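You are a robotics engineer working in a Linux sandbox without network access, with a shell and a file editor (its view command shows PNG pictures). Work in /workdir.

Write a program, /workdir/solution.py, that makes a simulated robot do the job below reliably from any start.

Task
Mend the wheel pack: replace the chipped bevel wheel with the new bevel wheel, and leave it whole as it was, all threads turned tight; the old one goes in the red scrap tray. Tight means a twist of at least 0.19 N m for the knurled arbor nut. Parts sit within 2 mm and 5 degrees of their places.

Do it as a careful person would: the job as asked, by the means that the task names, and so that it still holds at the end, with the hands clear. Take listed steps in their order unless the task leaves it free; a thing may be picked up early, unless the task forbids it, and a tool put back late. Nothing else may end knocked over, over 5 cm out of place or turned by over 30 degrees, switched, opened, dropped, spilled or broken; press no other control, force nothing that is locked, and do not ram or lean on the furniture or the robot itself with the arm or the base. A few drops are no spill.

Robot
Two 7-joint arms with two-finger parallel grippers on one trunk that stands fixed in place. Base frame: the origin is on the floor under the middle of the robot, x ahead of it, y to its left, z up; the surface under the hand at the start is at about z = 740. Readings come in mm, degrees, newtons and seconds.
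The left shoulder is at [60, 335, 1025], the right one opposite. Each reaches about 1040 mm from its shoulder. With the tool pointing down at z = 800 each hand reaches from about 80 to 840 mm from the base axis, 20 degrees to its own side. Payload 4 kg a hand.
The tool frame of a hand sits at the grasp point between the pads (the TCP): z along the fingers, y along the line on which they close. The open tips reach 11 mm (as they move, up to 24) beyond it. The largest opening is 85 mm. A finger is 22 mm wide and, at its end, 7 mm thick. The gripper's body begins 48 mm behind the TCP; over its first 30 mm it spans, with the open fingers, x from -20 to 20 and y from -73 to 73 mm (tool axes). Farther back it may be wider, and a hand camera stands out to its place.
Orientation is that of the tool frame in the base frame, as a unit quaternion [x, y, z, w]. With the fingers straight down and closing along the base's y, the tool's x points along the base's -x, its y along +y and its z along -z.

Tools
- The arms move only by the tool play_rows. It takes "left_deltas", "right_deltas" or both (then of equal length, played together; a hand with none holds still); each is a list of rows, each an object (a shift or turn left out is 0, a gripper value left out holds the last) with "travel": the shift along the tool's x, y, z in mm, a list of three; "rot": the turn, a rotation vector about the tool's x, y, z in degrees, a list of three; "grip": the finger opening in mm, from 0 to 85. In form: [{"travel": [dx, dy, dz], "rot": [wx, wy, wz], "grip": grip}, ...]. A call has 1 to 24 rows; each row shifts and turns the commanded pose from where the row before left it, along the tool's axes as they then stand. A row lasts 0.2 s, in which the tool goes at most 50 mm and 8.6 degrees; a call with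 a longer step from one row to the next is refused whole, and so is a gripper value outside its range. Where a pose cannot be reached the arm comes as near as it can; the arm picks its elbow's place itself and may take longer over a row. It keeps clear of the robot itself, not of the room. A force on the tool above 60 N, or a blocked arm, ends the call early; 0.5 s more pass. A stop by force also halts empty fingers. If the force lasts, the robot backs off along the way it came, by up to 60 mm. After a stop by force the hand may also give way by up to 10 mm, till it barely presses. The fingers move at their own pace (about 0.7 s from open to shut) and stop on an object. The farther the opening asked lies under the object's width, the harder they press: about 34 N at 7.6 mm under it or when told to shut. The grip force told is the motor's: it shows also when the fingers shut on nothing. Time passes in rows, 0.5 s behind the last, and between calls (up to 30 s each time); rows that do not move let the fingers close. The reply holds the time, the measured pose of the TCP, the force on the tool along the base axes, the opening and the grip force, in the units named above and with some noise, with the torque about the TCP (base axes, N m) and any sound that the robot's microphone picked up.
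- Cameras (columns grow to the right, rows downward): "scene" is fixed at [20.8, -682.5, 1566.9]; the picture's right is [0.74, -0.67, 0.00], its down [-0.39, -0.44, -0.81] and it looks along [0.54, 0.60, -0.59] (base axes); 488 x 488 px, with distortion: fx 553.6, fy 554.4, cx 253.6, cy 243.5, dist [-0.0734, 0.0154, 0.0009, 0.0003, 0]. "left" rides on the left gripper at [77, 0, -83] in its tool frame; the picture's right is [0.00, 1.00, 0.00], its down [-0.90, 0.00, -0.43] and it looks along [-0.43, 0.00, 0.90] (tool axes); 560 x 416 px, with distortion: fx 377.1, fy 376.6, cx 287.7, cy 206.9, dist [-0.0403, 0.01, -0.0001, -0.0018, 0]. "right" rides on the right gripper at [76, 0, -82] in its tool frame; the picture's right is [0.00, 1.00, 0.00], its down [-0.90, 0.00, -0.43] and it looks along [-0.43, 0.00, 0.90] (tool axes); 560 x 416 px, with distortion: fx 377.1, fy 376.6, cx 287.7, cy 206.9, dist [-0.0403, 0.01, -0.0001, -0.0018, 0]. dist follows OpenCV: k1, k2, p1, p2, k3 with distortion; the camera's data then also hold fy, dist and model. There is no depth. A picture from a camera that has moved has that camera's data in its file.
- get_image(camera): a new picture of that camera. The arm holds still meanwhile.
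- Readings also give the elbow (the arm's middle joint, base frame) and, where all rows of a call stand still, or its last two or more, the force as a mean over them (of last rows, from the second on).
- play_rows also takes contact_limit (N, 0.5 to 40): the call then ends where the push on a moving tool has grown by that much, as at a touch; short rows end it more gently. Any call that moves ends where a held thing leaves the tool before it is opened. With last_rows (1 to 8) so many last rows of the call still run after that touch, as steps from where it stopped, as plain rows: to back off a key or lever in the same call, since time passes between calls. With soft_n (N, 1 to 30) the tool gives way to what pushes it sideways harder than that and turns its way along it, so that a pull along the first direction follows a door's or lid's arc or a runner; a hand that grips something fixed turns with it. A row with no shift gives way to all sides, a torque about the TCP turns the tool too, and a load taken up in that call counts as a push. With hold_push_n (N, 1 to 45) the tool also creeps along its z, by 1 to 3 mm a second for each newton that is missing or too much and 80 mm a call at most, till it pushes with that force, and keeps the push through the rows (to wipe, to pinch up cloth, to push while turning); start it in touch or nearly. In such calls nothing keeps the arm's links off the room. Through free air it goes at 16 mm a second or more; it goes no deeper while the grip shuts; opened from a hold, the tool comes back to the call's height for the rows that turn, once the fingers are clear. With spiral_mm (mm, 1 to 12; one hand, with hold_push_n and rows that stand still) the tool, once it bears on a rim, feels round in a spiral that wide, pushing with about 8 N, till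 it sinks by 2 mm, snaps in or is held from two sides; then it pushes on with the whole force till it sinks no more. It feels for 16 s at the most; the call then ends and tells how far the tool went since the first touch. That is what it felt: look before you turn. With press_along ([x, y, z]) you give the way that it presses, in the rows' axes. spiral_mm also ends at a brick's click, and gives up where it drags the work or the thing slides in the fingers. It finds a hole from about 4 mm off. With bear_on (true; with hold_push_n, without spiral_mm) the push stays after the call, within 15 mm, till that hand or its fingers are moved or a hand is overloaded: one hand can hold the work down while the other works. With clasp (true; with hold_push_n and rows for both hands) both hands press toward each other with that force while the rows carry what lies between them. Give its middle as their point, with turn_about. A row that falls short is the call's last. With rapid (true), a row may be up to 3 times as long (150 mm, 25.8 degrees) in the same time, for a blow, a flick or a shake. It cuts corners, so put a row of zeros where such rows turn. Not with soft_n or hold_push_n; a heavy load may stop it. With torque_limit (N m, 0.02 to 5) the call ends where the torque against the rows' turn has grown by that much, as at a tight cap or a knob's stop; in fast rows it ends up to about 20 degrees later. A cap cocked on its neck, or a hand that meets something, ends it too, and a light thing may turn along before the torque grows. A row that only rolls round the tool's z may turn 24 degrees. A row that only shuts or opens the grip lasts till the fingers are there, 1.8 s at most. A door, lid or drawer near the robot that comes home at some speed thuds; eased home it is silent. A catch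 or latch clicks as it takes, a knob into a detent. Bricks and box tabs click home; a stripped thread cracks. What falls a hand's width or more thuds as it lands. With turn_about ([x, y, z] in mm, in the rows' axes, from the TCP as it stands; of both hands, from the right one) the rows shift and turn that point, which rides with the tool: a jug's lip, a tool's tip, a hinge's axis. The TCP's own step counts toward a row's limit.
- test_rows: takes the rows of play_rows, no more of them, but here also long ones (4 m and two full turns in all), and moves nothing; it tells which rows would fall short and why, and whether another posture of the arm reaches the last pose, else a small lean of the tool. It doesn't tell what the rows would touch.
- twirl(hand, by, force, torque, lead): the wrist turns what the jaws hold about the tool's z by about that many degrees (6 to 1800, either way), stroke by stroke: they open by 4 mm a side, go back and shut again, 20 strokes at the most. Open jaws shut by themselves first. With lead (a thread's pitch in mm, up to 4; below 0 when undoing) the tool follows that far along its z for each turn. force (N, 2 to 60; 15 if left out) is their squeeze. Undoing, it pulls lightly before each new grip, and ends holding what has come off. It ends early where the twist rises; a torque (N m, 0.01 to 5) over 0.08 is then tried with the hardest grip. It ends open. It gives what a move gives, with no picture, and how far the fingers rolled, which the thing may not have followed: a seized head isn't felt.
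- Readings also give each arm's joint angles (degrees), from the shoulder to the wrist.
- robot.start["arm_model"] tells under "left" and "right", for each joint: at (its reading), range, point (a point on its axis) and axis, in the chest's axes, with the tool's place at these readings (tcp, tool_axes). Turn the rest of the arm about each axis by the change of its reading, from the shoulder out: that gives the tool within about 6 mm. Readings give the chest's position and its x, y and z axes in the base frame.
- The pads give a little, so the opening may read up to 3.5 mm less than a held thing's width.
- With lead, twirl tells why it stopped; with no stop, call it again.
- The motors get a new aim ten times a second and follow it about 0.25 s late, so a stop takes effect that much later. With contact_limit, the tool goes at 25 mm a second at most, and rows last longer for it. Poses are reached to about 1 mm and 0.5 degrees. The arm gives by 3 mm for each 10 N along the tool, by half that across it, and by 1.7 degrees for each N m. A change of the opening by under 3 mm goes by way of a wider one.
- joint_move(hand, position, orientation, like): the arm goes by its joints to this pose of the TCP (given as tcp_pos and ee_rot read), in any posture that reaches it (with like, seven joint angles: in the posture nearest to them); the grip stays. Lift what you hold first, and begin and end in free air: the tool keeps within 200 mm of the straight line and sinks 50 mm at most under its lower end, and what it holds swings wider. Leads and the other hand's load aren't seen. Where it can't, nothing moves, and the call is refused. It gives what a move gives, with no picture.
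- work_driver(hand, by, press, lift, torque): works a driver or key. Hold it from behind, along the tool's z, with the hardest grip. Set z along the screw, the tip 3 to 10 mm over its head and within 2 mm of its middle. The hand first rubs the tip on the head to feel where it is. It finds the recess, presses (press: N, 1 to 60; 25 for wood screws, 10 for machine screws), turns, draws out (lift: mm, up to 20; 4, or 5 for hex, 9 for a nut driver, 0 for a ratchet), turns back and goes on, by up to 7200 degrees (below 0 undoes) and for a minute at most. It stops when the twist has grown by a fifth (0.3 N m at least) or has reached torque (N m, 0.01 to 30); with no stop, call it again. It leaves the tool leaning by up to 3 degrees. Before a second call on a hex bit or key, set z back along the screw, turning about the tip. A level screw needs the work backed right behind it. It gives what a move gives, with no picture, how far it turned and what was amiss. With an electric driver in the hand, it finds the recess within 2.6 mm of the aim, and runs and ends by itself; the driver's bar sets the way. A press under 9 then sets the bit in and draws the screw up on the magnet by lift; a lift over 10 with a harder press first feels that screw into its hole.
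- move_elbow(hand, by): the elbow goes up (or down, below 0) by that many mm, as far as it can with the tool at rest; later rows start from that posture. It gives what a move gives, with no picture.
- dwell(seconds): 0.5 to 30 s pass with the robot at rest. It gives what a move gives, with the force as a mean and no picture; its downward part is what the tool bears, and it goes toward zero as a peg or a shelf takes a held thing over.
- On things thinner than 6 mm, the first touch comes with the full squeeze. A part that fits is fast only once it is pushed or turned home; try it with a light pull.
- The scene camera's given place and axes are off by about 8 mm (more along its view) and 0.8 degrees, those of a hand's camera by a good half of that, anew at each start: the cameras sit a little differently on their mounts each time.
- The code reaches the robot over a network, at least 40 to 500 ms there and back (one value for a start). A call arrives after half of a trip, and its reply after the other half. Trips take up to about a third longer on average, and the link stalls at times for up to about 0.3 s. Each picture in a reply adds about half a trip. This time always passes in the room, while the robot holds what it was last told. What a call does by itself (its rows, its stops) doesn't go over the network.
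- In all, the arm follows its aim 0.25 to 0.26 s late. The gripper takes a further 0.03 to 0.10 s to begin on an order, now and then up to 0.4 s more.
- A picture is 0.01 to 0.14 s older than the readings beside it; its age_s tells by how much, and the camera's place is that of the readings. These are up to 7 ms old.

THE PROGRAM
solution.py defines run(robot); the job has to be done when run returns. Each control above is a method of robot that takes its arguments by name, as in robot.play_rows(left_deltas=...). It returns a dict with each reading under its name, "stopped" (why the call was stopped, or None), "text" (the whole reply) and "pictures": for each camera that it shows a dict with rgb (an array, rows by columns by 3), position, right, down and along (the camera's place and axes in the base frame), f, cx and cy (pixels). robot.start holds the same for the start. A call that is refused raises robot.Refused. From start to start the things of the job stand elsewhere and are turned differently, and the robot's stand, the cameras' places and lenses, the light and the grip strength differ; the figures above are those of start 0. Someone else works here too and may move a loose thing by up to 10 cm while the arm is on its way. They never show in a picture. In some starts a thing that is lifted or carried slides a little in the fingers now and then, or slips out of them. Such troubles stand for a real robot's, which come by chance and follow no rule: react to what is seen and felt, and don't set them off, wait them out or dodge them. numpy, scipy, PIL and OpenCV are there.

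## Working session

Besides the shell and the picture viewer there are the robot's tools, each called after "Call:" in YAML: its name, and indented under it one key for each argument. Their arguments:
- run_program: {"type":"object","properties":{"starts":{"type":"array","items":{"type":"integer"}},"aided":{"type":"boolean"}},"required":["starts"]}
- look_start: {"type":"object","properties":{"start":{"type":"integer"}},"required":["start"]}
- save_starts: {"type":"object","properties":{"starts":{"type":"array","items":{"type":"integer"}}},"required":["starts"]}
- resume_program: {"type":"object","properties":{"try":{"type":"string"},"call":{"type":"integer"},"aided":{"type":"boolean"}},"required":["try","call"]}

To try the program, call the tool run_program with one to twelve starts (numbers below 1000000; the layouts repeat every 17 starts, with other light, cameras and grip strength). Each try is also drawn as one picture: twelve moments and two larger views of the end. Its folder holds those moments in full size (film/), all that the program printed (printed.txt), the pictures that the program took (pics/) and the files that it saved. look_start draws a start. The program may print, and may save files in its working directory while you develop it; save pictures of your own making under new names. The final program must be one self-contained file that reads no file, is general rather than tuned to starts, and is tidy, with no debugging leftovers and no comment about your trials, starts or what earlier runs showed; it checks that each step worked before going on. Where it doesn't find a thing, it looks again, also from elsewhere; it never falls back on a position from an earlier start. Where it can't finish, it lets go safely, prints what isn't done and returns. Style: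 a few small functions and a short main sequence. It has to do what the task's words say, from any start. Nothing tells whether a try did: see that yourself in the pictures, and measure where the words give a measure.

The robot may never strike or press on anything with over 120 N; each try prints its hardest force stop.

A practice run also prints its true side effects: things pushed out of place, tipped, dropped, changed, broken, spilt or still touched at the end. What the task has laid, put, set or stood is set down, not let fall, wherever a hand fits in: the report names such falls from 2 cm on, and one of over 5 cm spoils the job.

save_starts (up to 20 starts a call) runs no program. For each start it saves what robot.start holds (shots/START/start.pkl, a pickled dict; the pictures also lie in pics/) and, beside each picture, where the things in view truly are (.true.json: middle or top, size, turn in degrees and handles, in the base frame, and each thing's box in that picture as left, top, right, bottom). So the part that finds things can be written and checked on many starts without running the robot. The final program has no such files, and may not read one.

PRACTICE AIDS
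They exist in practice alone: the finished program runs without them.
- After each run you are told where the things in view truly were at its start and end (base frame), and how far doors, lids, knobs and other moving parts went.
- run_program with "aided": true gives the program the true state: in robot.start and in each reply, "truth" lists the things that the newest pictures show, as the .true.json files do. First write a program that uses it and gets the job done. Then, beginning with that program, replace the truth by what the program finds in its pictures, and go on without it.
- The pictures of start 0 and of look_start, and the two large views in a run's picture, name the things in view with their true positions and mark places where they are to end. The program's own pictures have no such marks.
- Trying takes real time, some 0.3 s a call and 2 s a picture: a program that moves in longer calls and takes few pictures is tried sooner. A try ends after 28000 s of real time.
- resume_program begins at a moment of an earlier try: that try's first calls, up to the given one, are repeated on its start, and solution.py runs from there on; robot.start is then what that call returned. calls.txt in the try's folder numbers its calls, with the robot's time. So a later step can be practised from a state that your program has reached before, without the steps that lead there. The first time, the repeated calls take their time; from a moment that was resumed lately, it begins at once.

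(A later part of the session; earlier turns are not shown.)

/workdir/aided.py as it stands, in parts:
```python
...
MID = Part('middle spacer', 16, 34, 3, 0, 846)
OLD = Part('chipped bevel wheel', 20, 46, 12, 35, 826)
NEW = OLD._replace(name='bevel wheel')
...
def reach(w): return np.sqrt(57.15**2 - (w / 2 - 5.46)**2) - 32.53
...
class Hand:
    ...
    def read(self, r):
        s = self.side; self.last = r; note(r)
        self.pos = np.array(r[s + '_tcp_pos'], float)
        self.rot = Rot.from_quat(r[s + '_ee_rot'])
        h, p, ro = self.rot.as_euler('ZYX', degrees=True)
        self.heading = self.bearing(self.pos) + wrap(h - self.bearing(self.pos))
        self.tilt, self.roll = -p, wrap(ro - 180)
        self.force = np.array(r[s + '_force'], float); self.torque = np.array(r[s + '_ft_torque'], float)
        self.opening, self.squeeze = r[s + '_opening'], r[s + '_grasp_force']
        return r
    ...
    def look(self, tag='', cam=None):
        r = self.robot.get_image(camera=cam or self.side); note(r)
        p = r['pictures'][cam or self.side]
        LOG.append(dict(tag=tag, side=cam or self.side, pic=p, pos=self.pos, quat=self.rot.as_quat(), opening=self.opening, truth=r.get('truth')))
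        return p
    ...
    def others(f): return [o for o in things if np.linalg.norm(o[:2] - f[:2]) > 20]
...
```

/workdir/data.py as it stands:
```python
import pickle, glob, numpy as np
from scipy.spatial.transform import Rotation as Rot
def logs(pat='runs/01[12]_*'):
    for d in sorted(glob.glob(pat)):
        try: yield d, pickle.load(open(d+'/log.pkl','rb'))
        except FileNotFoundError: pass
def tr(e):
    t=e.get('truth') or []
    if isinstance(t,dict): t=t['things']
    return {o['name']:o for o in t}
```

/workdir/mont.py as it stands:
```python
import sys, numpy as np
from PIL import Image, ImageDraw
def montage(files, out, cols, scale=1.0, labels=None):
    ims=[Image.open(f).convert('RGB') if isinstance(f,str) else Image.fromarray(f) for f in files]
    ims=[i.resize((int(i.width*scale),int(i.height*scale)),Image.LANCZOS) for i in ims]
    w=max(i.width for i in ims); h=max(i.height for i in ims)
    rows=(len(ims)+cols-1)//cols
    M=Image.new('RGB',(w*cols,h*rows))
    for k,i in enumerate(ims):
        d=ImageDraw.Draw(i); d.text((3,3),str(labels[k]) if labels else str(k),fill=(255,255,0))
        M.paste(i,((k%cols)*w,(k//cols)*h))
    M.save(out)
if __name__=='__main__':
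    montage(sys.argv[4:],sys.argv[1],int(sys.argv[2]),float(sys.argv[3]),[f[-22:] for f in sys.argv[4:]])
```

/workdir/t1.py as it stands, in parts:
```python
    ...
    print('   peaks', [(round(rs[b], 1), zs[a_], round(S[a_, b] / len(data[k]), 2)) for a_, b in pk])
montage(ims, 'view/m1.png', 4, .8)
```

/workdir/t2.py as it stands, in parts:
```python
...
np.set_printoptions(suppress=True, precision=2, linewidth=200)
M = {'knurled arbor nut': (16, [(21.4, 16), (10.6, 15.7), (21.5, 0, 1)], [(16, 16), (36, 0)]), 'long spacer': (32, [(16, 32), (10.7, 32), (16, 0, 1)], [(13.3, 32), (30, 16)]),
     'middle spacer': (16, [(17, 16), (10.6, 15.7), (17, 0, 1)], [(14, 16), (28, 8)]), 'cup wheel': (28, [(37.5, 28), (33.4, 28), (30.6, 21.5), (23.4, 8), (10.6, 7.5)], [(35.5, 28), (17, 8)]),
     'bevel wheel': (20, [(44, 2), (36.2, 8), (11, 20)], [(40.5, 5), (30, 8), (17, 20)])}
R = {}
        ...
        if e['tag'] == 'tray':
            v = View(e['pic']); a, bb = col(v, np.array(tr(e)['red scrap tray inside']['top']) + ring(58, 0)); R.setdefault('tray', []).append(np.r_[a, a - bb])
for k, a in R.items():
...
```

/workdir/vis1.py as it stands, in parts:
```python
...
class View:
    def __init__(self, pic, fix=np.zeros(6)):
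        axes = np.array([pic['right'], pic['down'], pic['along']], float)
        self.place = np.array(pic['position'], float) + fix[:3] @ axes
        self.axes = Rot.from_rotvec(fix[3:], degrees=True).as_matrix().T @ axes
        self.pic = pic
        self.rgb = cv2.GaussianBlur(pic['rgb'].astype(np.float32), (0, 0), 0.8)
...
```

```bash
cd /workdir && cat > core.py <<'EOF'
"""Replace the chipped bevel wheel of the wheel pack with the new one.

Lengths are in mm, angles in degrees. A thing's place is its foot: the middle of its underside.
"""
from collections import namedtuple

import cv2
import numpy as np
from scipy.optimize import least_squares
from scipy.spatial.transform import Rotation as Rot

UP = np.array([0., 0., 1.])
FLAT = np.array([1., 1., 0.])
BENCH = 740.
ARBOR_TOP = BENCH + 176
TRAVEL = BENCH + 250            # height of the TCP at which hand and load clear everything
PITCH = 1.4                     # of the nut's thread
STROKE = 132                    # turn of the wrist per grip on the nut
TIGHT = 0.35                    # N m; leaves a margin over the 0.19 asked for

# Colours as boxes in (log R/G, log B/G, log brightness), relative to the bench.
COLOURS = {
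    'bench': ((-.08, -.07, -1.0), (.07, .09, .6)),
    'steel': ((.06, -.26, -.4), (.24, -.04, 2.)),
    'black': ((.02, -.28, -3.), (.28, .02, -.1)),
    'blue': ((-1., .17, -2.), (.08, 1., 1.)),
    'green': ((-.4, -.8, -2.), (.02, -.22, 1.)),
    'orange': ((.28, -1., -2.), (.9, -.36, 1.)),
    'red': ((.45, -.34, -2.), (1.5, .15, 1.)),
}

# bands: (colour, radius, height) of rings that tell a thing from others.
# edges: (radius, height) of its circular edges.
# width: where it is gripped; tip: height of the finger tips over its foot; tilt: of the tool.
# seat: height of its foot on the arbor.
Thing = namedtuple('Thing', 'name bands edges width tip tilt seat', defaults=[None] * 5)
PACK = Thing('wheel pack', (('steel', 16, 178.5), ('green', 35.5, 150), ('bench', 125, 0)),
             ((21.3, 178.5), (10.6, 178.2), (37.5, 150), (33.4, 150), (30.6, 143.5)))
TRAY = Thing('red scrap tray', (('red', 58, 0), ('red', 67, 20), ('bench', 105, 15)))
NUT = Thing('arbor nut', (('steel', 13.5, 16), ('steel', 19, 16), ('bench', 30, 8)),
            ((21.3, 16), (10.6, 15.7), (21.5, 0)), 43, 3, 0, BENCH + 162.5)
LONG = Thing('long spacer', (('black', 13.3, 32), ('bench', 22, 20), ('bench', 34, 16)),
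             ((16, 32), (10.7, 32), (16, 0)), 32, 18, 0, BENCH + 130)
CUP = Thing('cup wheel', (('steel', 17, 8), ('green', 35.5, 28), ('bench', 48, 20)),
            ((37.5, 28), (33.4, 28), (30.6, 21.5), (23.4, 8), (10.6, 7.5)), 75, 12, 0, BENCH + 122)
MID = Thing('middle spacer', (('blue', 13.8, 16), ('bench', 28, 8)),
            ((17, 16), (10.6, 15.7), (17, 0)), 34, 3, 0, BENCH + 106)
NEW = Thing('new bevel wheel', (('steel', 30, 8), ('orange', 40.3, 6), ('bench', 55, 0)),
            ((44, 2), (36.2, 8), (10.9, 20)), 46, 11, 35, BENCH + 86)
OLD = NEW._replace(name='chipped bevel wheel', bands=(('steel', 17, 20), ('steel', 31, 8), ('dark', 40.3, 6)))
COLOURS['dark'] = ((.02, -.5, -3.), (.5, .02, -.3))


class Trouble(Exception):
    """A step did not work."""


class Lost(Trouble):
    """The part is not in the fingers."""


def ring(radius, height=0., n=48):
    a = (np.arange(n) + .5) * 2 * np.pi / n
    return np.c_[radius * np.cos(a), radius * np.sin(a), np.full(n, height)]


def grid(middle, half, step):
    k = np.arange(-half, half + 1e-6, step)
    return middle + np.array(np.meshgrid(k, k, [0])).reshape(3, -1).T


def apart(a, b):
    """Horizontal distance."""
    return np.linalg.norm((a - b) * FLAT, axis=-1)


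def along(heading):
    return np.array([np.cos(np.radians(heading)), np.sin(np.radians(heading)), 0])


def wrap(angle):
    return (angle + 180) % 360 - 180


def attitude(heading, tilt, roll=0.):
    """Fingers down, the camera toward `heading`, the tips leaning that way by `tilt`."""
    return Rot.from_euler('ZYX', [heading, -tilt, 180 + roll], degrees=True)


def corrected(picture, fix):
    """Place and axes of a camera that sits shifted by fix[:3] and turned by fix[3:] on its mount."""
    axes = np.array([picture['right'], picture['down'], picture['along']], float)
    return picture['position'] + fix[:3] @ axes, Rot.from_rotvec(-fix[3:], degrees=True).as_matrix() @ axes


class View:
    """A picture that is read at points of the base frame."""

    def __init__(self, picture, fix):
        self.picture = picture
        self.place, self.axes = corrected(picture, fix)
        self.rgb = cv2.GaussianBlur(picture['rgb'].astype(np.float32), (0, 0), .8)
        r, g, b = np.log(self.rgb + 4).transpose(2, 0, 1)
        tone = np.dstack([r - g, b - g, (r + g + b) / 3])
        bluish = tone[(b - r > .13) & (b - r < .42)]
        self.tone = tone - (np.median(bluish, axis=0) if len(bluish) else 0)

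    def sample(self, image, points):
        p = self.picture
        k1, k2, p1, p2, k3 = p['dist']
        x, y, z = np.moveaxis((points - self.place) @ self.axes.T, -1, 0)
        x, y = (np.clip(c / np.maximum(z, 1), -2, 2) for c in (x, y))
        r = x * x + y * y
        k = 1 + r * (k1 + r * (k2 + r * k3))
        u = (x * k + 2 * p1 * x * y + p2 * (r + 2 * x * x)) * p['f'] + p['cx']
        v = (y * k + 2 * p2 * x * y + p1 * (r + 2 * y * y)) * p['fy'] + p['cy']
        return cv2.remap(image, u.astype(np.float32), v.astype(np.float32), cv2.INTER_LINEAR, borderValue=np.nan)

    def share(self, colour, places, points):
        """For each place, the share of `points` around it that show the colour."""
        mask = cv2.inRange(self.tone, *COLOURS[colour]).astype(np.float32) / 255
        return np.nan_to_num(self.sample(mask, np.atleast_2d(places)[:, None] + points)).mean(1)

    def likeness(self, thing, feet):
        return np.prod([self.share(c, feet, ring(r, z, 32)) for c, r, z in thing.bands], axis=0)

    def fit(self, thing, foot, span, depth=0):
        """Lay the thing's edges on the picture's; gives its foot and how well they fit (0 to 1)."""
        points = np.vstack([ring(r, z) for r, z in thing.edges])
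        outward = points * FLAT / apart(points, 0)[:, None]
        seen = (points[:, 2] > 0) | (np.sum(outward * (self.place - foot - points), axis=1) > 0)
        points, outward = points[seen], outward[seen]

        def contrast(feet, gap):
            a, b = (self.sample(self.rgb, feet[:, None] + (points + s * outward)) for s in (gap, -gap))
            c = np.nan_to_num(np.linalg.norm(a - b, axis=2))
            return np.mean(c / (c + 15), axis=1)

        ray = foot + points.mean(0) * UP - self.place
        pixel = np.linalg.norm(ray) / self.picture['f']
        step = 1.5 * pixel
        n, m = int(span / step) + 1, int(np.ceil(depth / step / 4))
        for gap in (1.5 * pixel, pixel, pixel):
            feet = np.vstack([grid(foot + ray / np.linalg.norm(ray) * 4 * step * k, n * step, step)
                              for k in range(-m, m + 1)])
            scores = np.concatenate([contrast(f, gap) for f in np.array_split(feet, len(feet) // 3000 + 1)])
            foot = feet[scores.argmax()]
            step, n, m = step / 3, 4, 4 * (depth > 0)
        return foot, scores.max()

    def find(self, thing, near, span=330):
        """The thing's foot on the bench within `span` of `near`, or None."""
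        feet = grid(near * FLAT + UP * BENCH, span, 3)
        feet = feet[~np.isnan(self.sample(self.rgb, feet.reshape(int(len(feet) ** .5), -1, 3))[..., 0].ravel())]
        if not len(feet):
            return None
        scores = np.concatenate([self.likeness(thing, f) for f in np.array_split(feet, len(feet) // 20000 + 1)])
        for _ in range(4):
            best = feet[scores.argmax()]
            if scores.max() < .25:
                break
            if thing.edges is None:
                return feet[(scores > .9 * scores.max()) & (apart(feet, best) < 40)].mean(0)
            foot, quality = self.fit(thing, best, 7, 12 * (thing is PACK))
            if quality > .42:
                return foot * FLAT + UP * BENCH
            scores[apart(feet, best) < 12] = 0
        return None


class Hand:
    """One arm with its gripper and camera. Moves start from the measured pose."""

    def __init__(self, robot, side):
        self.robot, self.side = robot, side
        self.sign = 1 if side == 'left' else -1
        self.shoulder = np.array([60., 335 * self.sign, 1025])
        self.fix = np.zeros(6)      # how the camera sits on its mount
        self.arbor = None           # the pack's foot as this hand sees it
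        self.held = None
        self.read(robot.start)

    def read(self, reply):
        self.pos = np.array(reply[self.side + '_tcp_pos'], float)
        heading, pitch, roll = Rot.from_quat(reply[self.side + '_ee_rot']).as_euler('ZYX', degrees=True)
        self.heading = self.bearing(self.pos) + wrap(heading - self.bearing(self.pos))
        self.tilt, self.roll = -pitch, wrap(roll - 180)
        self.opening = reply[self.side + '_opening']
        self.twist = abs(reply[self.side + '_ft_torque'][2])

    def bearing(self, point):
        x, y, _ = point - self.shoulder
        return np.degrees(np.arctan2(y, x))

    def play(self, rows, **limits):
        """Play rows; tells whether one of the limits ended them."""
        for i in range(0, len(rows), 24):
            reply = self.robot.play_rows(**{self.side + '_deltas': rows[i:i + 24]}, **limits)
            self.read(reply)
            if self.held and self.opening < self.held.width - 6:
                part, self.held = self.held, None
                raise Lost(f'the {part.name} slipped out of the fingers')
            if reply['stopped']:
                if not limits:
                    raise Trouble(f'the {self.side} arm was stopped: {reply["stopped"]}')
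                return True
        return False

    def go(self, goal, heading=None, tilt=None, step=45., grip=None, **limits):
        """Move the TCP along a straight line; tells whether it touched something on the way."""
        start = np.r_[self.pos, self.heading, self.tilt, self.roll]
        end = np.r_[goal, start[3:]] if heading is None else np.r_[goal, heading, tilt, 0]
        n = int(max(np.linalg.norm((end - start)[:3]) / step, np.linalg.norm((end - start)[3:]) / 8.3)) + 1
        way = np.linspace(start, end, n + 1)
        turns = [attitude(*pose[3:]) for pose in way]
        rows = [{'travel': turns[k].inv().apply(way[k + 1, :3] - way[k, :3]).tolist(),
                 'rot': (turns[k].inv() * turns[k + 1]).as_rotvec(degrees=True).tolist()} for k in range(n)]
        if grip is not None:
            rows[0]['grip'] = float(grip)
        touched = self.play(rows, **limits)
        if not touched and (np.linalg.norm(self.pos - goal) > 12 or abs(self.tilt - end[4]) > 5):
            raise Trouble(f'the {self.side} hand does not reach {np.round(goal)}')
        return touched

    def settle(self, goal, heading, tilt, step=30.):
        self.go(goal, heading, tilt, step)
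        for _ in range(4):
            if apart(self.pos, goal) < .5 and abs(self.pos[2] - goal[2]) < 1:
                break
            self.go(self.pos + .65 * (goal - self.pos), heading, tilt)

    def rise(self, height=TRAVEL, step=30., **limits):
        return self.pos[2] < height - 2 and self.go(self.pos * FLAT + UP * height, step=step, **limits)

    def rest(self):
        self.rise()
        self.go(self.shoulder + [260, 0, 100], 0, 0)

    def unfold(self):
        """Go to the rest pose, with the elbow up and the wrist in the middle of its range."""
        try:
            self.read(self.robot.joint_move(hand=self.side, position=(self.shoulder + [260, 0, 100]).tolist(),
                                            orientation=attitude(0, 0).as_quat().tolist(),
                                            like=[0, -5, 0, 95, 0, 90, 0]))
        except self.robot.Refused:
            self.rest()

    def open(self, width):
        self.held = None
        self.play([{'grip': float(width)}])

    def close_on(self, part):
        self.play([{'grip': part.width - 15.}])
        if not -5 < self.opening - part.width < 2.5:
            raise Lost(f'the fingers missed the {part.name}')
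        self.held = part

    def look(self):
        return View(self.robot.get_image(camera=self.side)['pictures'][self.side], self.fix)

    def look_down(self, point, height=350, tilt=25):
        """Take a picture from `height` over a point of the bench."""
        heading = self.bearing(point)
        goal = point * FLAT + UP * (BENCH + height) - attitude(heading, tilt).apply([77, 0, -83])
        out = apart(goal, self.shoulder)
        self.rise()
        self.go(goal + along(heading) * (np.clip(out, 330, 720) - out), heading, tilt)
        return self.look()


def search(hand, thing, guess):
    """Look for a thing on the bench: over the guess first, then all around it."""
    around = [np.array([x, y * hand.sign, BENCH]) for x in (400, 560, 720) for y in (-130, 100, 330)]
    for point in [guess] + sorted(around, key=lambda p: apart(p, guess)):
        try:
            foot = hand.look_down(point, 480 if thing in (PACK, TRAY) else 350).find(thing, point)
        except Lost:
            raise
        except Trouble:
            continue
        if foot is not None:
            return foot
    raise Trouble(f'the {thing.name} was not found')


def calibrate(hand, guess):
    """Find the arbor, and with it how the camera sits, by looking at the pack from several sides."""
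    for spread in (60, 45, 75):
        hand.fix = np.zeros(6)
        foot = search(hand, PACK, guess)
        view = hand.look_down(foot, 400)
        sightings = [sighting(view, view.fit(PACK, foot, 16, 16)[0])]
        least = 0 if foot[1] * hand.sign > -15 else 35
        for turn, tilt in ((-spread, least), (0, 35), (spread, least)):
            hand.fix, foot, _ = reconcile(sightings)
            heading = hand.bearing(foot) + turn
            hand.go(foot + UP * 228 - along(heading) * tilt / 3, heading, tilt)
            view = hand.look()
            sightings.append(sighting(view, view.fit(PACK, foot, 9, 12)[0]))
        hand.fix, hand.arbor, misfit = reconcile(sightings)
        if misfit < 2:
            return
    raise Trouble(f'the {hand.side} camera\'s views of the pack do not agree')


def sighting(view, foot):
    """A picture and where its camera saw the top of the pack, in the camera's own axes."""
    return view.picture, view.axes @ (foot + UP * 165 - view.place)


def reconcile(sightings):
    """The camera's correction and the pack's foot that explain all sightings, and the misfit."""
    def errors(x):
        result = [x[:6] / [4, 4, 6, .4, .4, .4]]
        for picture, seen in sightings:
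            place, axes = corrected(picture, x[:6])
            point = axes @ (np.r_[x[6:], BENCH + 165] - place)
            result += [(point[:2] / point[2] - seen[:2] / seen[2]) / .0015, [(point[2] / seen[2] - 1) / .006]]
        return np.concatenate(result)
    best = least_squares(errors, np.r_[np.zeros(6), sightings[0][0]['position'][:2]])
    return best.x[:6], np.r_[best.x[6:], BENCH], np.sqrt(np.mean(best.fun[6:] ** 2))


def free_spots(hand, count):
    """Places on the bare bench, before the pack and well apart, where this hand can lay parts."""
    middle = hand.arbor + [-130, 90 * hand.sign, 0]
    view = hand.look_down(middle, 490)
    places = grid(middle, 260, 10)
    bare = np.min([view.share('bench', places, ring(r)) for r in (10, 30, 50, 70)], axis=0)
    out, gap = apart(places, hand.shoulder), apart(places, hand.arbor)
    cost = gap + 1000 * (1 - bare) + 5 * (np.maximum(330 - out, 0) + np.maximum(out - 600, 0))
    cost += 5 * np.maximum(175 - gap, 0) + 5 * np.maximum(places[:, 0] - hand.arbor[0] + 40, 0)
    spots = []
    for _ in range(count):
        spots.append(places[cost.argmin()])
        if bare[cost.argmin()] < .7:
            raise Trouble('there is no room on the bench for the parts')
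        cost += 15 * np.maximum(105 - apart(places, spots[-1]), 0)
    return spots


def hold(part):
    """Where the part's foot lies in the tool frame when it is held as planned."""
    tips = np.sqrt(57.15 ** 2 - (part.width / 2 - 5.46) ** 2) - 32.53
    return np.array([-8 if part.tilt else 0, 0, tips]) - attitude(0, part.tilt).inv().apply(UP * part.tip)


def tcp_for(part, foot, heading, in_hand=None):
    return foot - attitude(heading, part.tilt).apply(hold(part) if in_hand is None else in_hand)


def wide(part):
    return min(part.width + 18, 85)


# The hand and wrist as balls in the tool frame: x, y, z, radius.
BALLS = np.array([[0, 0, 0, 35], [0, 45, -45, 30], [0, -45, -45, 30], [85, 0, -90, 28],
                  [0, 0, -110, 60], [0, 0, -180, 60], [70, 0, -150, 50], [0, 0, -250, 55]], float)


def best_heading(hand, part, foot, view=None):
    """The heading at which the hand holds a part on the bench clear of the pack and well in reach."""
    def merit(heading):
        turn, tcp = attitude(heading, part.tilt), tcp_for(part, foot, heading)
        balls = tcp + turn.apply(BALLS[:, :3])
        gaps = np.hypot(np.maximum(apart(balls, hand.arbor) - 55, 0), np.maximum(balls[:, 2] - ARBOR_TOP, 0))
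        wrist = [np.linalg.norm(tcp + UP * z + turn.apply([0, 0, -310]) - hand.shoulder) for z in (0, 200)]
        room = min(60, (gaps - BALLS[:, 3]).min(), min(wrist) - 290, 720 - max(wrist))
        if view is not None and not part.tilt:
            fingers = [along(heading + 90) * s * (part.width / 2 + d) + ring(8, 8, 8) for s in (-1, 1) for d in (16, 28)]
            room += 60 * view.share('bench', foot, np.vstack(fingers))[0]
        return room - abs(heading - hand.bearing(foot)) / 10
    return max(hand.bearing(foot) + np.arange(-130, 131, 10), key=merit)


def measure_hold(hand, part):
    """Where the held part's foot really lies in the tool frame."""
    turn = attitude(hand.heading, hand.tilt, hand.roll)
    foot, quality = hand.look().fit(part, hand.pos + turn.apply(hold(part)) - UP * 3, 11, 10)
    return turn.inv().apply(foot - hand.pos) * [1, 0, 1] if quality > .35 else hold(part)


def take_from_bench(hand, part, guess):
    """Grip a part once two looks agree on where it stands, and lift it."""
    for _ in range(5):
        foot = search(hand, part, guess)
        heading = best_heading(hand, part, foot, hand.look())
        hand.go(tcp_for(part, foot, heading) * FLAT + UP * TRAVEL, heading, part.tilt, grip=wide(part))
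        hand.go(tcp_for(part, foot, heading) + UP * 42, heading, part.tilt, step=30)
        guess = hand.look().find(part, foot, 24)
        if guess is not None and apart(guess, foot) < 6:
            tcp = tcp_for(part, guess, heading)
            hand.settle(tcp + UP * 16, heading, part.tilt, step=15)
            check, quality = hand.look().fit(part, guess, 5)
            if quality > .35 and apart(check, guess) < 2:
                if not hand.go(tcp, step=4, contact_limit=6) or hand.pos[2] < tcp[2] + 2.5:
                    hand.close_on(part)
                    hand.rise()
                    return
        guess = foot
    raise Trouble(f'the {part.name} could not be gripped')


def take_from_arbor(hand, part):
    """Grip the topmost part of the pack and draw it off the arbor."""
    foot = hand.arbor * FLAT + UP * part.seat
    heading = hand.bearing(foot)
    tcp = tcp_for(part, foot, heading)
    hand.rise()
    hand.go(tcp * FLAT + UP * TRAVEL, heading, part.tilt, grip=part.width + 9 if part is LONG else wide(part))
    hand.go(tcp + UP * 26, heading, part.tilt, step=15)
    hand.settle(tcp + UP * 20, heading, part.tilt)
    if hand.go(tcp, step=4, contact_limit=6) and hand.pos[2] > tcp[2] + 4:
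        raise Lost(f'the fingers met something over the {part.name}')
    hand.close_on(part)
    for _ in range(4):
        if not hand.rise(tcp[2] + ARBOR_TOP + 16 - part.seat, step=5, contact_limit=15):
            return hand.rise()
    raise Trouble(f'the {part.name} is stuck on the arbor')


def lower(hand, part, foot, heading):
    """Carry the held part to 45 mm over a place."""
    hand.rise()
    hand.go(tcp_for(part, foot, heading) * FLAT + UP * TRAVEL, heading, part.tilt, step=30)
    hand.go(tcp_for(part, foot, heading) + UP * 45, heading, part.tilt, step=30)


def set_down(hand, part, foot):
    """Lower the held part till it stands, let go and withdraw."""
    hand.go(hand.pos - UP * 25, step=12, contact_limit=4)
    for _ in range(3):
        if hand.go(tcp_for(part, foot, hand.heading) - UP * 5, step=3, contact_limit=4):
            break
    hand.open(wide(part))
    hand.rise()


def lay_on_bench(hand, part, foot):
    lower(hand, part, foot, best_heading(hand, part, foot))
    set_down(hand, part, foot)


def lay_in_tray(hand, part, tray):
    """Set the held wheel down in the tray, once the tray shows all around it."""
    for _ in range(4):
        lower(hand, part, tray + UP * 4, best_heading(hand, part, tray))
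        rim = ring(60, 4)
        if hand.look().share('red', tray, rim[rim @ along(hand.heading) > 40])[0] > .8:
            return set_down(hand, part, tray + UP * 4)
        tray = search(hand, TRAY, tray - along(hand.bearing(tray)) * 150)
    raise Trouble('the tray does not stay in its place')


def put_on_arbor(hand, part, turn=0):
    """Thread the held part on the arbor, slide it down to its seat, let go and withdraw."""
    heading = hand.bearing(hand.arbor) + turn
    top = hand.arbor * FLAT + UP * ARBOR_TOP
    hand.rise()
    hand.go(tcp_for(part, top, heading) * FLAT + UP * TRAVEL, heading, part.tilt, step=30)
    for ahead, aside in ((0, 0), (0, 0), (2.5, 0), (-2.5, 0), (0, 2), (0, -2), (5, 0), (-5, 0)):
        hand.go(tcp_for(part, top + UP * 20, heading), heading, part.tilt, step=20)
        in_hand = measure_hold(hand, part)
        tcp = tcp_for(part, top, heading, in_hand) + along(heading) * ahead + along(heading + 90) * aside
        hand.settle(tcp + UP * 5, heading, part.tilt)
        hand.go(hand.pos - UP * 17, step=2, contact_limit=8)
        if hand.pos[2] < tcp[2] - 4.5:
            break
    else:
        raise Trouble(f'the {part.name} does not go on the arbor')
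    if part is NUT:
        return
    seated = tcp[2] - ARBOR_TOP + part.seat
    for _ in range(6):
        if hand.go(hand.pos * FLAT + UP * (seated - 6), step=5, contact_limit=10) and hand.pos[2] < seated + 3:
            hand.open(part.width + 9 if part is LONG else wide(part))
            return hand.rise(step=20)
    raise Trouble(f'the {part.name} does not slide down to its seat')


def roll(angle, pitch=0.):
    """Rows that turn the tool about its own axis, following a thread of that pitch."""
    n = int(np.ceil(abs(angle) / 12))
    return [{'rot': [0, 0, angle / n], 'travel': [0, 0, pitch * angle / 360 / n]}] * n


def unscrew(hand):
    """Turn the nut, stroke by stroke, until a light pull lifts it off."""
    heading = hand.bearing(hand.arbor) - STROKE / 2
    tcp = tcp_for(NUT, hand.arbor * FLAT + UP * NUT.seat, heading)
    hand.rise()
    hand.go(tcp * FLAT + UP * TRAVEL, heading, 0, grip=wide(NUT))
    hand.settle(tcp + UP * 20, heading, 0)
    hand.go(tcp, step=4, contact_limit=6)
    for _ in range(24):
        hand.close_on(NUT)
        hand.play(roll(-STROKE, PITCH))
        if not hand.go(hand.pos + UP * 12, step=2, contact_limit=6):
            return hand.rise()
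        hand.held = None
        hand.play([{'grip': NUT.width + 9.}] + roll(STROKE))
    raise Trouble('the nut does not come off')


def screw_on(hand, part):
    """Put the held nut on the arbor and turn it until it is tight."""
    put_on_arbor(hand, part, STROKE / 2)
    for stroke in range(24):
        if hand.play(roll(STROKE, PITCH), torque_limit=.15):
            break
        if stroke < 3 and not hand.go(hand.pos + UP * 3, step=1, contact_limit=5):
            hand.go(hand.pos - UP * 6, step=1, contact_limit=4)
        hand.held = None
        hand.play([{'grip': part.width + 9.}] + roll(-STROKE))
        hand.close_on(part)
    for _ in range(15):
        hand.play(roll(2) + [{}, {}])
        if hand.twist > TIGHT:
            hand.open(wide(part))
            return hand.rise()
    raise Trouble('the nut does not get tight')


def move(hand, part, source, deliver, *args):
    """Fetch a part from the arbor (source None) or the bench and deliver it; go after it if it is lost."""
    for _ in range(5):
        try:
            if source is not None:
                take_from_bench(hand, part, source)
            elif part is NUT:
                unscrew(hand)
            else:
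                take_from_arbor(hand, part)
            return deliver(hand, part, *args)
        except Lost as loss:
            print(f'{loss}; fetching it again')
            empty = 'missed' in str(loss) or 'met' in str(loss)
            source = None if apart(hand.pos, hand.arbor) < 20 and not empty else hand.pos * FLAT + UP * BENCH
            hand.open(part.width + 9)
            hand.rise()
    raise Trouble(f'the {part.name} keeps getting lost')


def mend(left, right):
    for hand in (left, right):
        hand.unfold()
    calibrate(left, np.array([600, 0, BENCH]))
    wheel = search(left, NEW, left.arbor + [-80, 170, 0])
    left.rest()
    calibrate(right, left.arbor)
    tray = search(right, TRAY, right.arbor + [0, -250, 0])
    near = left if left.arbor[1] > 0 else right
    if near is left:
        right.rest()
    spots = dict(zip((NUT, LONG, CUP, MID), free_spots(near, 4)))
    for part in (NUT, LONG, CUP, MID):
        move(near, part, None, lay_on_bench, spots[part])
    if near is left:
        left.rest()
    move(right, OLD, None, lay_in_tray, tray)
    right.rest()
    move(left, NEW, wheel, put_on_arbor)
    if near is right:
        left.rest()
    for part in (MID, CUP, LONG):
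        move(near, part, spots[part], put_on_arbor)
    move(near, NUT, spots[NUT], screw_on)
    near.rest()


def run(robot):
    left, right = Hand(robot, 'left'), Hand(robot, 'right')
    try:
        mend(left, right)
        print('done')
    except Trouble as trouble:
        print('not done:', trouble)
EOF
cat > tail.py <<'EOF'


# ---- practice only ----
import pickle as _pk, functools as _ft, traceback as _tb
np.set_printoptions(suppress=True, precision=1, linewidth=200)
_LOG, _TRUE, _S = [], {}, {'n': 0, 't': 0, 'stack': []}
_NAMES = {'arbor nut': 'knurled arbor nut', 'new bevel wheel': 'bevel wheel', 'wheel pack': 'flute wheel'}
def _foot(thing):
    o = _TRUE.get(_NAMES.get(thing.name, thing.name))
    if o is None: return np.full(3, np.nan)
    return np.r_[o['centre'][:2], BENCH if thing in (PACK, TRAY) else o['foot_top_z'][0]]
def _tilt(thing): return _TRUE.get(_NAMES.get(thing.name, thing.name), {}).get('tilt')
def _p(*a): print(f"{_S['t']:.0f}", *a)
class _Proxy:
    def __init__(self, robot): self._r = robot; self.start = robot.start; self.Refused = robot.Refused
    def __getattr__(self, name):
        f = getattr(self._r, name)
        def call(**kw):
            r = f(**kw); _S['n'] += 1; _S['t'] = r.get('t') or _S['t']
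            t = r.get('truth') or []
            if isinstance(t, dict): t = t['things']
            for o in t: _TRUE[o['name']] = o
            if name == 'get_image':
                p = r['pictures'][kw['camera']]; p['n'] = _S['n']
                _LOG.append(dict(tag='/'.join(_S['stack']), side=kw['camera'], pic=p, truth=t, t=_S['t'], last=_S.get('last')))
            else:
                _S['last'] = {k: v for k, v in r.items() if k not in ('pictures', 'truth', 'text')}
                side = kw.get('hand') or ('left' if 'left_deltas' in kw else 'right')
                extra = [l[:130] for l in r['text'].split('\n') if not l.startswith(('left_', 'right_', 'chest', 't:')) and 'joints allow' not in l]
                _TR.write(f"{_S['n']} {_S['t']} {'/'.join(_S['stack'])} {side[0]} {np.array(r[side + '_tcp_pos'])} F{np.array(r[side + '_force'])} Tz {r[side + '_ft_torque'][2]} o{r[side + '_opening']} q{np.round(r[side + '_joint angles']).astype(int)} {[k for k in kw if 'limit' in k]} {extra}\n")
                odd = [e for e in extra if 'asked' not in e]
                if odd: _p('!!', _S['stack'][-1:], odd)
            return r
        return call
def _trace(name):
    f = globals()[name]
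    def g(*a, **k):
        _S['stack'].append(name + ''.join(':' + x.name.split()[0] for x in a if isinstance(x, Thing)))
        try:
            r = f(*a, **k)
            if name == 'calibrate': _p('calib', a[0].side, a[0].fix.round(2).tolist(), 'arbor', a[0].arbor, 'err', a[0].arbor - _foot(PACK))
            if name == 'reconcile' and len(a[0]) > 3: _p('misfit', round(r[2], 2))
            if name == 'free_spots': _p('spots', [s[:2].round().tolist() for s in r])
            if name == 'measure_hold':
                h = a[0]; _p('hold', a[1].name, r - hold(a[1]), 'true', attitude(h.heading, h.tilt, h.roll).inv().apply(_foot(a[1]) - h.pos) - hold(a[1]), _tilt(a[1]))
            return r
        except Trouble as e:
            _p('raised in', _S['stack'][-1], repr(e)); raise
        finally: _S['stack'].pop()
    globals()[name] = g
for _n in 'calibrate reconcile search free_spots measure_hold take_from_bench take_from_arbor lay_on_bench lay_in_tray put_on_arbor unscrew screw_on'.split(): _trace(_n)
_fit, _find = View.fit, View.find
def _fit2(self, thing, foot, *a, **k):
    r = _fit(self, thing, foot, *a, **k)
    _p('  fit', self.picture['n'], _S['stack'][-1:], thing.name, r[0], 'q', round(float(r[1]), 2), 'moved', r[0] - foot, 'err', r[0] - _foot(thing)); return r
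def _find2(self, thing, *a, **k):
    r = _find(self, thing, *a, **k)
    _p('  find', self.picture['n'], thing.name, r, None if r is None else (self.likeness(thing, r).round(2).tolist(), r - _foot(thing))); return r
View.fit, View.find = _fit2, _find2
_run = run
def run(robot):
    global _TR
    _TR = open('trace.txt', 'w')
    try: _run(_Proxy(robot))
    except Exception: print(_tb.format_exc())
    finally:
        _TR.close()
        with open('log.pkl', 'wb') as f: _pk.dump(_LOG, f)
        print(' ' * 2500)
EOF
cat > t3.py <<'EOF'
from data import *; from core import *; import time
np.set_printoptions(suppress=True, precision=1, linewidth=200)
N = {'knurled arbor nut': NUT, 'long spacer': LONG, 'cup wheel': CUP, 'middle spacer': MID, 'bevel wheel': NEW, 'red scrap tray': TRAY}
for d, L in list(logs())[::2]:
    print(d)
    for e in L:
        t = tr(e); todo = [(k, p) for k, p in N.items() if e['tag'] in ('high ' + k, 'near ' + k) or (e['tag'] == 'tray' and p is TRAY)]
        if e['tag'] == 'top': todo = [('flute wheel', PACK)]
        for k, p in todo:
            v = View(e['pic'], np.zeros(6)); t0 = time.time(); c = np.array(t[k]['centre']); f = v.find(p, c + [20, 10, 0], 330 if 'near' not in e['tag'] else 40)
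            print('  ', e['tag'][:10], None if f is None else ((f - c)[:2], v.likeness(p, f).round(2).tolist(), p.edges and round(float(v.fit(p, f, 3)[1]), 2)), round(time.time() - t0, 1), end='')
    print()
EOF
python t3.py | sed 's/array//g'
```

```text
runs/011_start0
   top (([4. , 1.4]), [0.8399999737739563], 0.73) 1.8   tray (([ 8. , -4.4]), [0.5299999713897705], None) 0.6   high bevel (([ 1.1, -2.3]), [1.0], 0.83) 0.4   near bevel (([ 0.9, -2.6]), [0.75], 0.78) 0.1   high middl (([5.1, 0.2]), [1.0], 0.69) 0.3   near middl (([ 4.2, -1.6]), [1.0], 0.6) 0.1   high cup w (([ 5.3, -1. ]), [1.0], 0.74) 0.5   near cup w (([ 4.4, -2.4]), [1.0], 0.63) 0.1   high long  (([3.8, 4.1]), [1.0], 0.65) 0.5   near long  (([4.2, 2.7]), [0.5899999737739563], 0.51) 0.1   high knurl (([5.3, 0.3]), [1.0], 0.81) 0.4   near knurl (([ 5.1, -1.1]), [1.0], 0.61) 0.1
runs/012_start1
   top (([0.2, 3.3]), [0.9100000262260437], 0.74) 1.3   tray (([1.5, 1.5]), [0.6000000238418579], None) 0.4   high bevel (([ 3.2, -0.5]), [1.0], 0.86) 0.5   near bevel (([2.6, 0.3]), [0.8100000023841858], 0.83) 0.1   high middl (([-2.5,  2.8]), [1.0], 0.77) 0.3   near middl (([-3. ,  1.2]), [1.0], 0.66) 0.1   high cup w (([2.4, 2.8]), [1.0], 0.76) 0.5   near cup w (([1., 3.]), [1.0], 0.67) 0.1   high long  (([3.5, 0.4]), [1.0], 0.69) 0.5   near long  (([2.2, 0.6]), [0.6800000071525574], 0.57) 0.0   high knurl (([2.8, 2.8]), [1.0], 0.85) 0.3   near knurl (([1.3, 2.5]), [0.9399999976158142], 0.63) 0.1
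runs/012_start12
   top (([ 0.4, -3.3]), [0.9100000262260437], 0.67) 1.3   tray (([ 1.7, -1.6]), [0.5699999928474426], None) 0.4   high bevel (([ 3.5, -0.5]), [1.0], 0.81) 0.5   near bevel (([ 2.2, -0.5]), [0.1599999964237213], 0.51) 0.1   high middl (([-3.5, -1.3]), [1.0], 0.75) 0.3   near middl (([-2.7, -1.9]), [1.0], 0.57) 0.1   high cup w (([-2. , -3.4]), [1.0], 0.78) 0.5   near cup w (([-1.4, -2.7]), [1.0], 0.68) 0.1   high long  (([ 1.4, -3.4]), [1.0], 0.74) 0.5   near long  (([ 2.2, -3. ]), [0.6299999952316284], 0.67) 0.1   high knurl (([-2.5, -2.3]), [1.0], 0.87) 0.5   near knurl (([-2. , -2.8]), [0.9700000286102295], 0.56) 0.1
runs/012_start16
   top (([-0.4,  1.3]), [0.949999988079071], 0.75) 1.2   tray (([ 6.7, -2.1]), [0.47999998927116394], None) 0.4   high bevel (([ 2.7, -0. ]), [1.0], 0.86) 0.5   near bevel (([1.8, 0.5]), [0.7599999904632568], 0.8) 0.1   high middl (([1.3, 0.8]), [1.0], 0.77) 0.3   near middl (([1.5, 1. ]), [1.0], 0.66) 0.1   high cup w (([-0.9,  0.9]), [1.0], 0.77) 0.5   near cup w (([-1. ,  1.5]), [1.0], 0.69) 0.1   high long  (([0.4, 1.4]), [1.0], 0.69) 0.5   near long  (([0.4, 0.7]), [0.6600000262260437], 0.54) 0.1   high knurl (([-1.4,  0.3]), [1.0], 0.87) 0.5   near knurl (([-1.3,  0.7]), [1.0], 0.76) 0.1
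runs/012_start4
   top (([-2. ,  2.3]), [1.0], 0.7) 1.2   tray (([2. , 5.3]), [0.7599999904632568], None) 0.5   high bevel (([-2.2,  1.3]), [1.0], 0.87) 0.5   near bevel (([-3.1,  2.2]), [0.7099999785423279], 0.81) 0.1   high middl (([-1.3,  2.9]), [1.0], 0.76) 0.3   near middl (([-1.4,  2.1]), [1.0], 0.68) 0.1   high cup w (([1.5, 2.8]), [1.0], 0.73) 0.5   near cup w (([0.6, 1.8]), [1.0], 0.66) 0.1   high long  (([-2.3,  2.8]), [1.0], 0.71) 0.4   near long  (([-2.3,  1.8]), [0.6299999952316284], 0.67) 0.1   high knurl (([0.2, 2.6]), [1.0], 0.85) 0.5   near knurl (([-0.2,  1.9]), [1.0], 0.69) 0.1
```

```bash
cd /workdir && cat > t4.py <<'EOF'
from data import *; from core import *; import time
from mont import montage
np.set_printoptions(suppress=True, precision=1, linewidth=200)
N = {'knurled arbor nut': NUT, 'long spacer': LONG, 'cup wheel': CUP, 'middle spacer': MID, 'bevel wheel': NEW, 'red scrap tray': TRAY, 'chipped bevel wheel': OLD}
ims = []; n = 0
for d, L in list(logs()):
    T = {}
    for e in L:
        T.update(tr(e))
        if d.endswith('12') and e['tag'] == 'near bevel wheel': ims.append(e['pic']['rgb'])
        if not e['tag'].startswith(('high', 'survey', 'tray')): continue
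        v = View(e['pic'], np.zeros(6))
        for k, p in N.items():
            f = v.find(p, e['pos']); n += 1
            if f is None: continue
            o = T.get(k)
            if o is None or apart(f, np.array(o['centre'])) > 15 or o['foot_top_z'][0] > 750:
                print(d[-7:], e['tag'], '|', k, f, None if o is None else o['centre'], v.likeness(p, f).round(2), p.edges and round(float(v.fit(p, f, 3)[1]), 2), [kk for kk, oo in T.items() if 'centre' in oo and apart(f, np.array(oo['centre'])) < 40])
print(n); montage(ims, 'view/m1.png', 1)
EOF
python t4.py
```

```text
_start0 survey | knurled arbor nut [ 663.6 -141.5  740. ] [555.0, 28.0, 911.0] [0.4] 0.45 []
_start0 survey | chipped bevel wheel [725.7 -30.8 740. ] [555.0, 28.0, 836.0] [0.2] 0.47 []
_start0 survey | knurled arbor nut [699.5 188.1 740. ] [555.0, 28.0, 911.0] [0.2] 0.47 []
_start0 survey | long spacer [520.4  84.8 740. ] [555.0, 28.0, 886.0] [0.2] 0.45 []
_start0 high bevel wheel | chipped bevel wheel [360.  104.6 740. ] [695.0, -285.0, 754.0] [0.] 0.83 ['bevel wheel']
_start5 survey | long spacer [685.1 -57.  740. ] [655.0, -122.0, 886.0] [0.3] 0.44 []
_start5 survey | long spacer [602.8 -83.  740. ] [655.0, -122.0, 886.0] [0.2] 0.45 []
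_start5 survey | red scrap tray [ 630. -341.  740.] [650.0, -354.0, 754.0] [0.2] None ['red scrap tray']
_start5 tray | knurled arbor nut [ 845.1 -108.3  740. ] [506.0, -14.0, 748.0] [0.2] 0.43 []
_start1 survey | knurled arbor nut [806.4 198.6 740. ] [555.0, 78.0, 911.0] [0.5] 0.49 []
_start1 survey | long spacer [519.6 133.5 740. ] [555.0, 78.0, 886.0] [0.2] 0.49 []
_start1 survey | chipped bevel wheel [598.2  31.6 740. ] [555.0, 78.0, 836.0] [0.1] 0.62 []
_start1 high bevel wheel | chipped bevel wheel [481.3 209.3 740. ] [543.0, -258.0, 754.0] [0.] 0.86 ['bevel wheel']
_start1 high knurled arbor nut | long spacer [414.6 -30.2 740. ] [555.0, 78.0, 886.0] [0.1] 0.57 ['knurled arbor nut']
start11 survey | knurled arbor nut [677.5  47.7 740. ] [555.0, -22.0, 911.0] [0.4] 0.46 []
start11 survey | long spacer [593.8  37.5 740. ] [555.0, -22.0, 886.0] [0.3] 0.43 []
start11 survey | knurled arbor nut [677.2  42.1 740. ] [555.0, -22.0, 911.0] [0.3] 0.44 []
start11 survey | chipped bevel wheel [ 775.5 -239.6  740. ] [555.0, -22.0, 836.0] [0.2] 0.47 []
start11 high bevel wheel | knurled arbor nut [682.   57.1 740. ] [405.0, 87.0, 748.0] [0.3] 0.48 []
start11 high middle spacer | long spacer [402.7 176.8 740. ] [375.0, -72.0, 756.0] [0.] 0.52 ['middle spacer']
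start12 survey | long spacer [610.6  41.5 740. ] [655.0, -22.0, 886.0] [0.3] 0.51 []
start12 survey | long spacer [609.4 -77.7 740. ] [655.0, -22.0, 886.0] [0.4] 0.43 []
start13 survey | knurled arbor nut [726.6 -57.8 740. ] [555.0, 28.0, 911.0] [0.2] 0.46 []
start13 survey | long spacer [515.4  90.3 740. ] [555.0, 28.0, 886.0] [0.2] 0.47 []
start13 survey | chipped bevel wheel [817.6 314.7 740. ] [555.0, 28.0, 836.0] [0.1] 0.47 []
start13 high bevel wheel | long spacer [516.1  89.9 740. ] [356.0, -33.0, 756.0] [0.2] 0.42 []
start16 survey | knurled arbor nut [742.1 -53.7 740. ] [605.0, 28.0, 911.0] [0.4] 0.44 []
start16 survey | long spacer [562.2 -33.3 740. ] [605.0, 28.0, 886.0] [0.4] 0.43 []
start16 survey | knurled arbor nut [752.3 -63.6 740. ] [605.0, 28.0, 911.0] [0.3] 0.43 []
start16 survey | long spacer [565.7  86.6 740. ] [605.0, 28.0, 886.0] [0.3] 0.52 []
start16 survey | chipped bevel wheel [664.2 -48.8 740. ] [605.0, 28.0, 836.0] [0.1] 0.53 []
start16 tray | knurled arbor nut [749.5 -57.4 740. ] [454.0, 137.0, 748.0] [0.4] 0.44 []
start16 high bevel wheel | long spacer [648.8  96.9 740. ] [425.0, -22.0, 756.0] [0.3] 0.43 []
_start2 survey | knurled arbor nut [ 759.4 -143.1  740. ] [555.0, 78.0, 911.0] [0.4] 0.44 []
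_start2 survey | knurled arbor nut [757.7 241.8 740. ] [555.0, 78.0, 911.0] [0.2] 0.49 []
_start2 survey | long spacer [513.  133.9 740. ] [555.0, 78.0, 886.0] [0.2] 0.49 []
_start2 survey | chipped bevel wheel [574.7  27.3 740. ] [555.0, 78.0, 836.0] [0.3] 0.61 []
_start2 high bevel wheel | chipped bevel wheel [822.9 200.9 740. ] [484.0, -112.0, 754.0] [0.2] 0.45 []
_start2 high bevel wheel | long spacer [421.9 190.7 740. ] [505.0, 259.0, 756.0] [0.1] 0.52 ['knurled arbor nut']
_start4 survey | long spacer [614.4  43.6 740. ] [655.0, -22.0, 886.0] [0.3] 0.53 []
_start4 survey | long spacer [601.4 -75.9 740. ] [655.0, -22.0, 886.0] [0.4] 0.44 []
_start4 tray | knurled arbor nut [ 803.7 -132.7  740. ] [505.0, -131.0, 748.0] [0.5] 0.45 []
_start4 high bevel wheel | middle spacer [ 471.1 -222.9  740. ] [475.0, -242.0, 748.0] [0.3] 0.49 ['middle spacer']
_start4 high knurled arbor nut | long spacer [ 515.  -121.1  740. ] [655.0, -22.0, 886.0] [0.3] 0.53 ['knurled arbor nut']
_start7 survey | long spacer [604.1  19.6 740. ] [655.0, 78.0, 886.0] [0.3] 0.47 []
_start7 survey | long spacer [614.3 138.1 740. ] [655.0, 78.0, 886.0] [0.3] 0.49 []
504
```

View /workdir/view/m1.png

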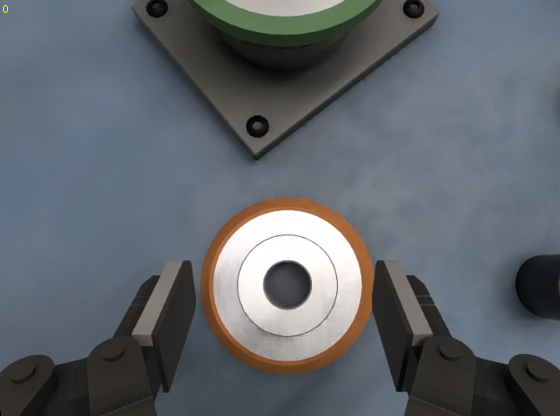

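```bash
cd /workdir && python - <<'EOF'
s = open('core.py').read()
old = s[s.index("    def likeness(self"):s.index("    def fit(self")]
s = s.replace(old, '''    def likeness(self, bands, feet):
        return np.prod([self.share(colour, feet, ring(r, z, 32)) for colour, r, z in bands], axis=0)

''')
old = s[s.index("    def find(self"):s.index("class Hand:")]
s = s.replace(old, '''    def find(self, thing):
        """The thing's foot on the bench, or None: colours propose places, edges decide."""
        feet = grid(self.place * FLAT + UP * BENCH, 420, 3)
        feet = feet[~np.isnan(self.sample(self.rgb, feet.reshape(281, -1, 3))[..., 0].ravel())]
        scores = np.concatenate([self.likeness(thing.bands, f) for f in np.array_split(feet, 4)])
        if thing is TRAY:
            return feet[scores >= .9 * scores.max()].mean(0) if scores.max() > .4 else None
        best, most = None, .32
        for _ in range(4):
            guess = feet[scores.argmax()]
            if scores.max() > most:
                foot, quality = self.fit(thing, guess, 7, 12 * (thing is PACK))
                merit = quality * self.likeness(thing.bands, foot)[0]
                if merit > most:
                    best, most = foot * FLAT + UP * BENCH, merit
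            scores[apart(feet, guess) < 12] = 0
        return best

    def confirm(self, part, foot):
        """The part's exact foot if it stands within a few mm of `foot`, else None."""
        exact, quality = self.fit(part, foot, 7)
        own = [band for band in part.bands if band[0] != 'bench']
        return exact if quality > .4 and self.likeness(own, exact)[0] > .3 else None


''')
s = s.replace("else 350).find(thing, point)", "else 350).find(thing)")
old = s[s.index("def take_from_bench("):s.index("def take_from_arbor(")]
s = s.replace(old, '''def approach(hand, part, foot, heading):
    """Bring the open fingers around a part; gives up if a look shows that it has moved."""
    hand.go(tcp_for(part, foot, heading) * FLAT + UP * TRAVEL, heading, part.tilt, grip=wide(part))
    for height, allowed in ((45, 7), (part.height - part.tip + 4, 2)):
        hand.settle(tcp_for(part, foot, heading) + UP * height, heading, part.tilt)
        seen = hand.look().confirm(part, foot)
        if seen is None or apart(seen, foot) > allowed:
            return False
        foot = seen
    tcp = tcp_for(part, foot, heading)
    hand.go(tcp, step=4, contact_limit=6)
    return hand.pos[2] < tcp[2] + 2.5


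def take_from_bench(hand, part, foot):
    """Find a part on the bench, grip it and lift it."""
    for _ in range(5):
        foot, view = search(hand, part, foot)
        if approach(hand, part, foot, best_heading(hand, part, foot, view)):
            hand.close_on(part)
            return hand.rise()
    raise Trouble(f'the {part.name} could not be gripped')


''')
s = s.replace('''            foot = hand.look_down(point, 480 if thing in (PACK, TRAY) else 350).find(thing)
''', '''            view = hand.look_down(point, 480 if thing in (PACK, TRAY) else 350)
''').replace('''            continue
        if foot is not None:
            return foot
''', '''            continue
        foot = view.find(thing)
        if foot is not None:
            return foot, view
''')
s = s.replace("foot = search(hand, PACK, guess)", "foot, _ = search(hand, PACK, guess)").replace("tray = search(", "tray, _ = search(").replace("wheel = search(", "wheel, _ = search(")
s = s.replace("'name bands edges width tip tilt seat', defaults=[None] * 5", "'name bands edges height width tip tilt seat', defaults=[None] * 6")
s = s.replace(")), 43, 3, 0", ")), 16, 43, 3, 0").replace(")), 32, 18, 0", ")), 32, 32, 18, 0").replace(")), 75, 12, 0", ")), 28, 75, 12, 0").replace(")), 34, 3, 0", ")), 16, 34, 3, 0").replace(")), 46, 11, 35", ")), 20, 46, 11, 35")
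open('core.py', 'w').write(s)
t = open('tail.py').read()
t = t.replace("self.likeness(thing, r)", "self.likeness(thing.bands, r)")
open('tail.py', 'w').write(t)
EOF
sed -i 's/v.find(p, e\[.pos.\])/v.find(p)/; s/v.likeness(p, f)/v.likeness(p.bands, f)/' t4.py && python t4.py; cat core.py tail.py > solution.py
```

```text
504
```

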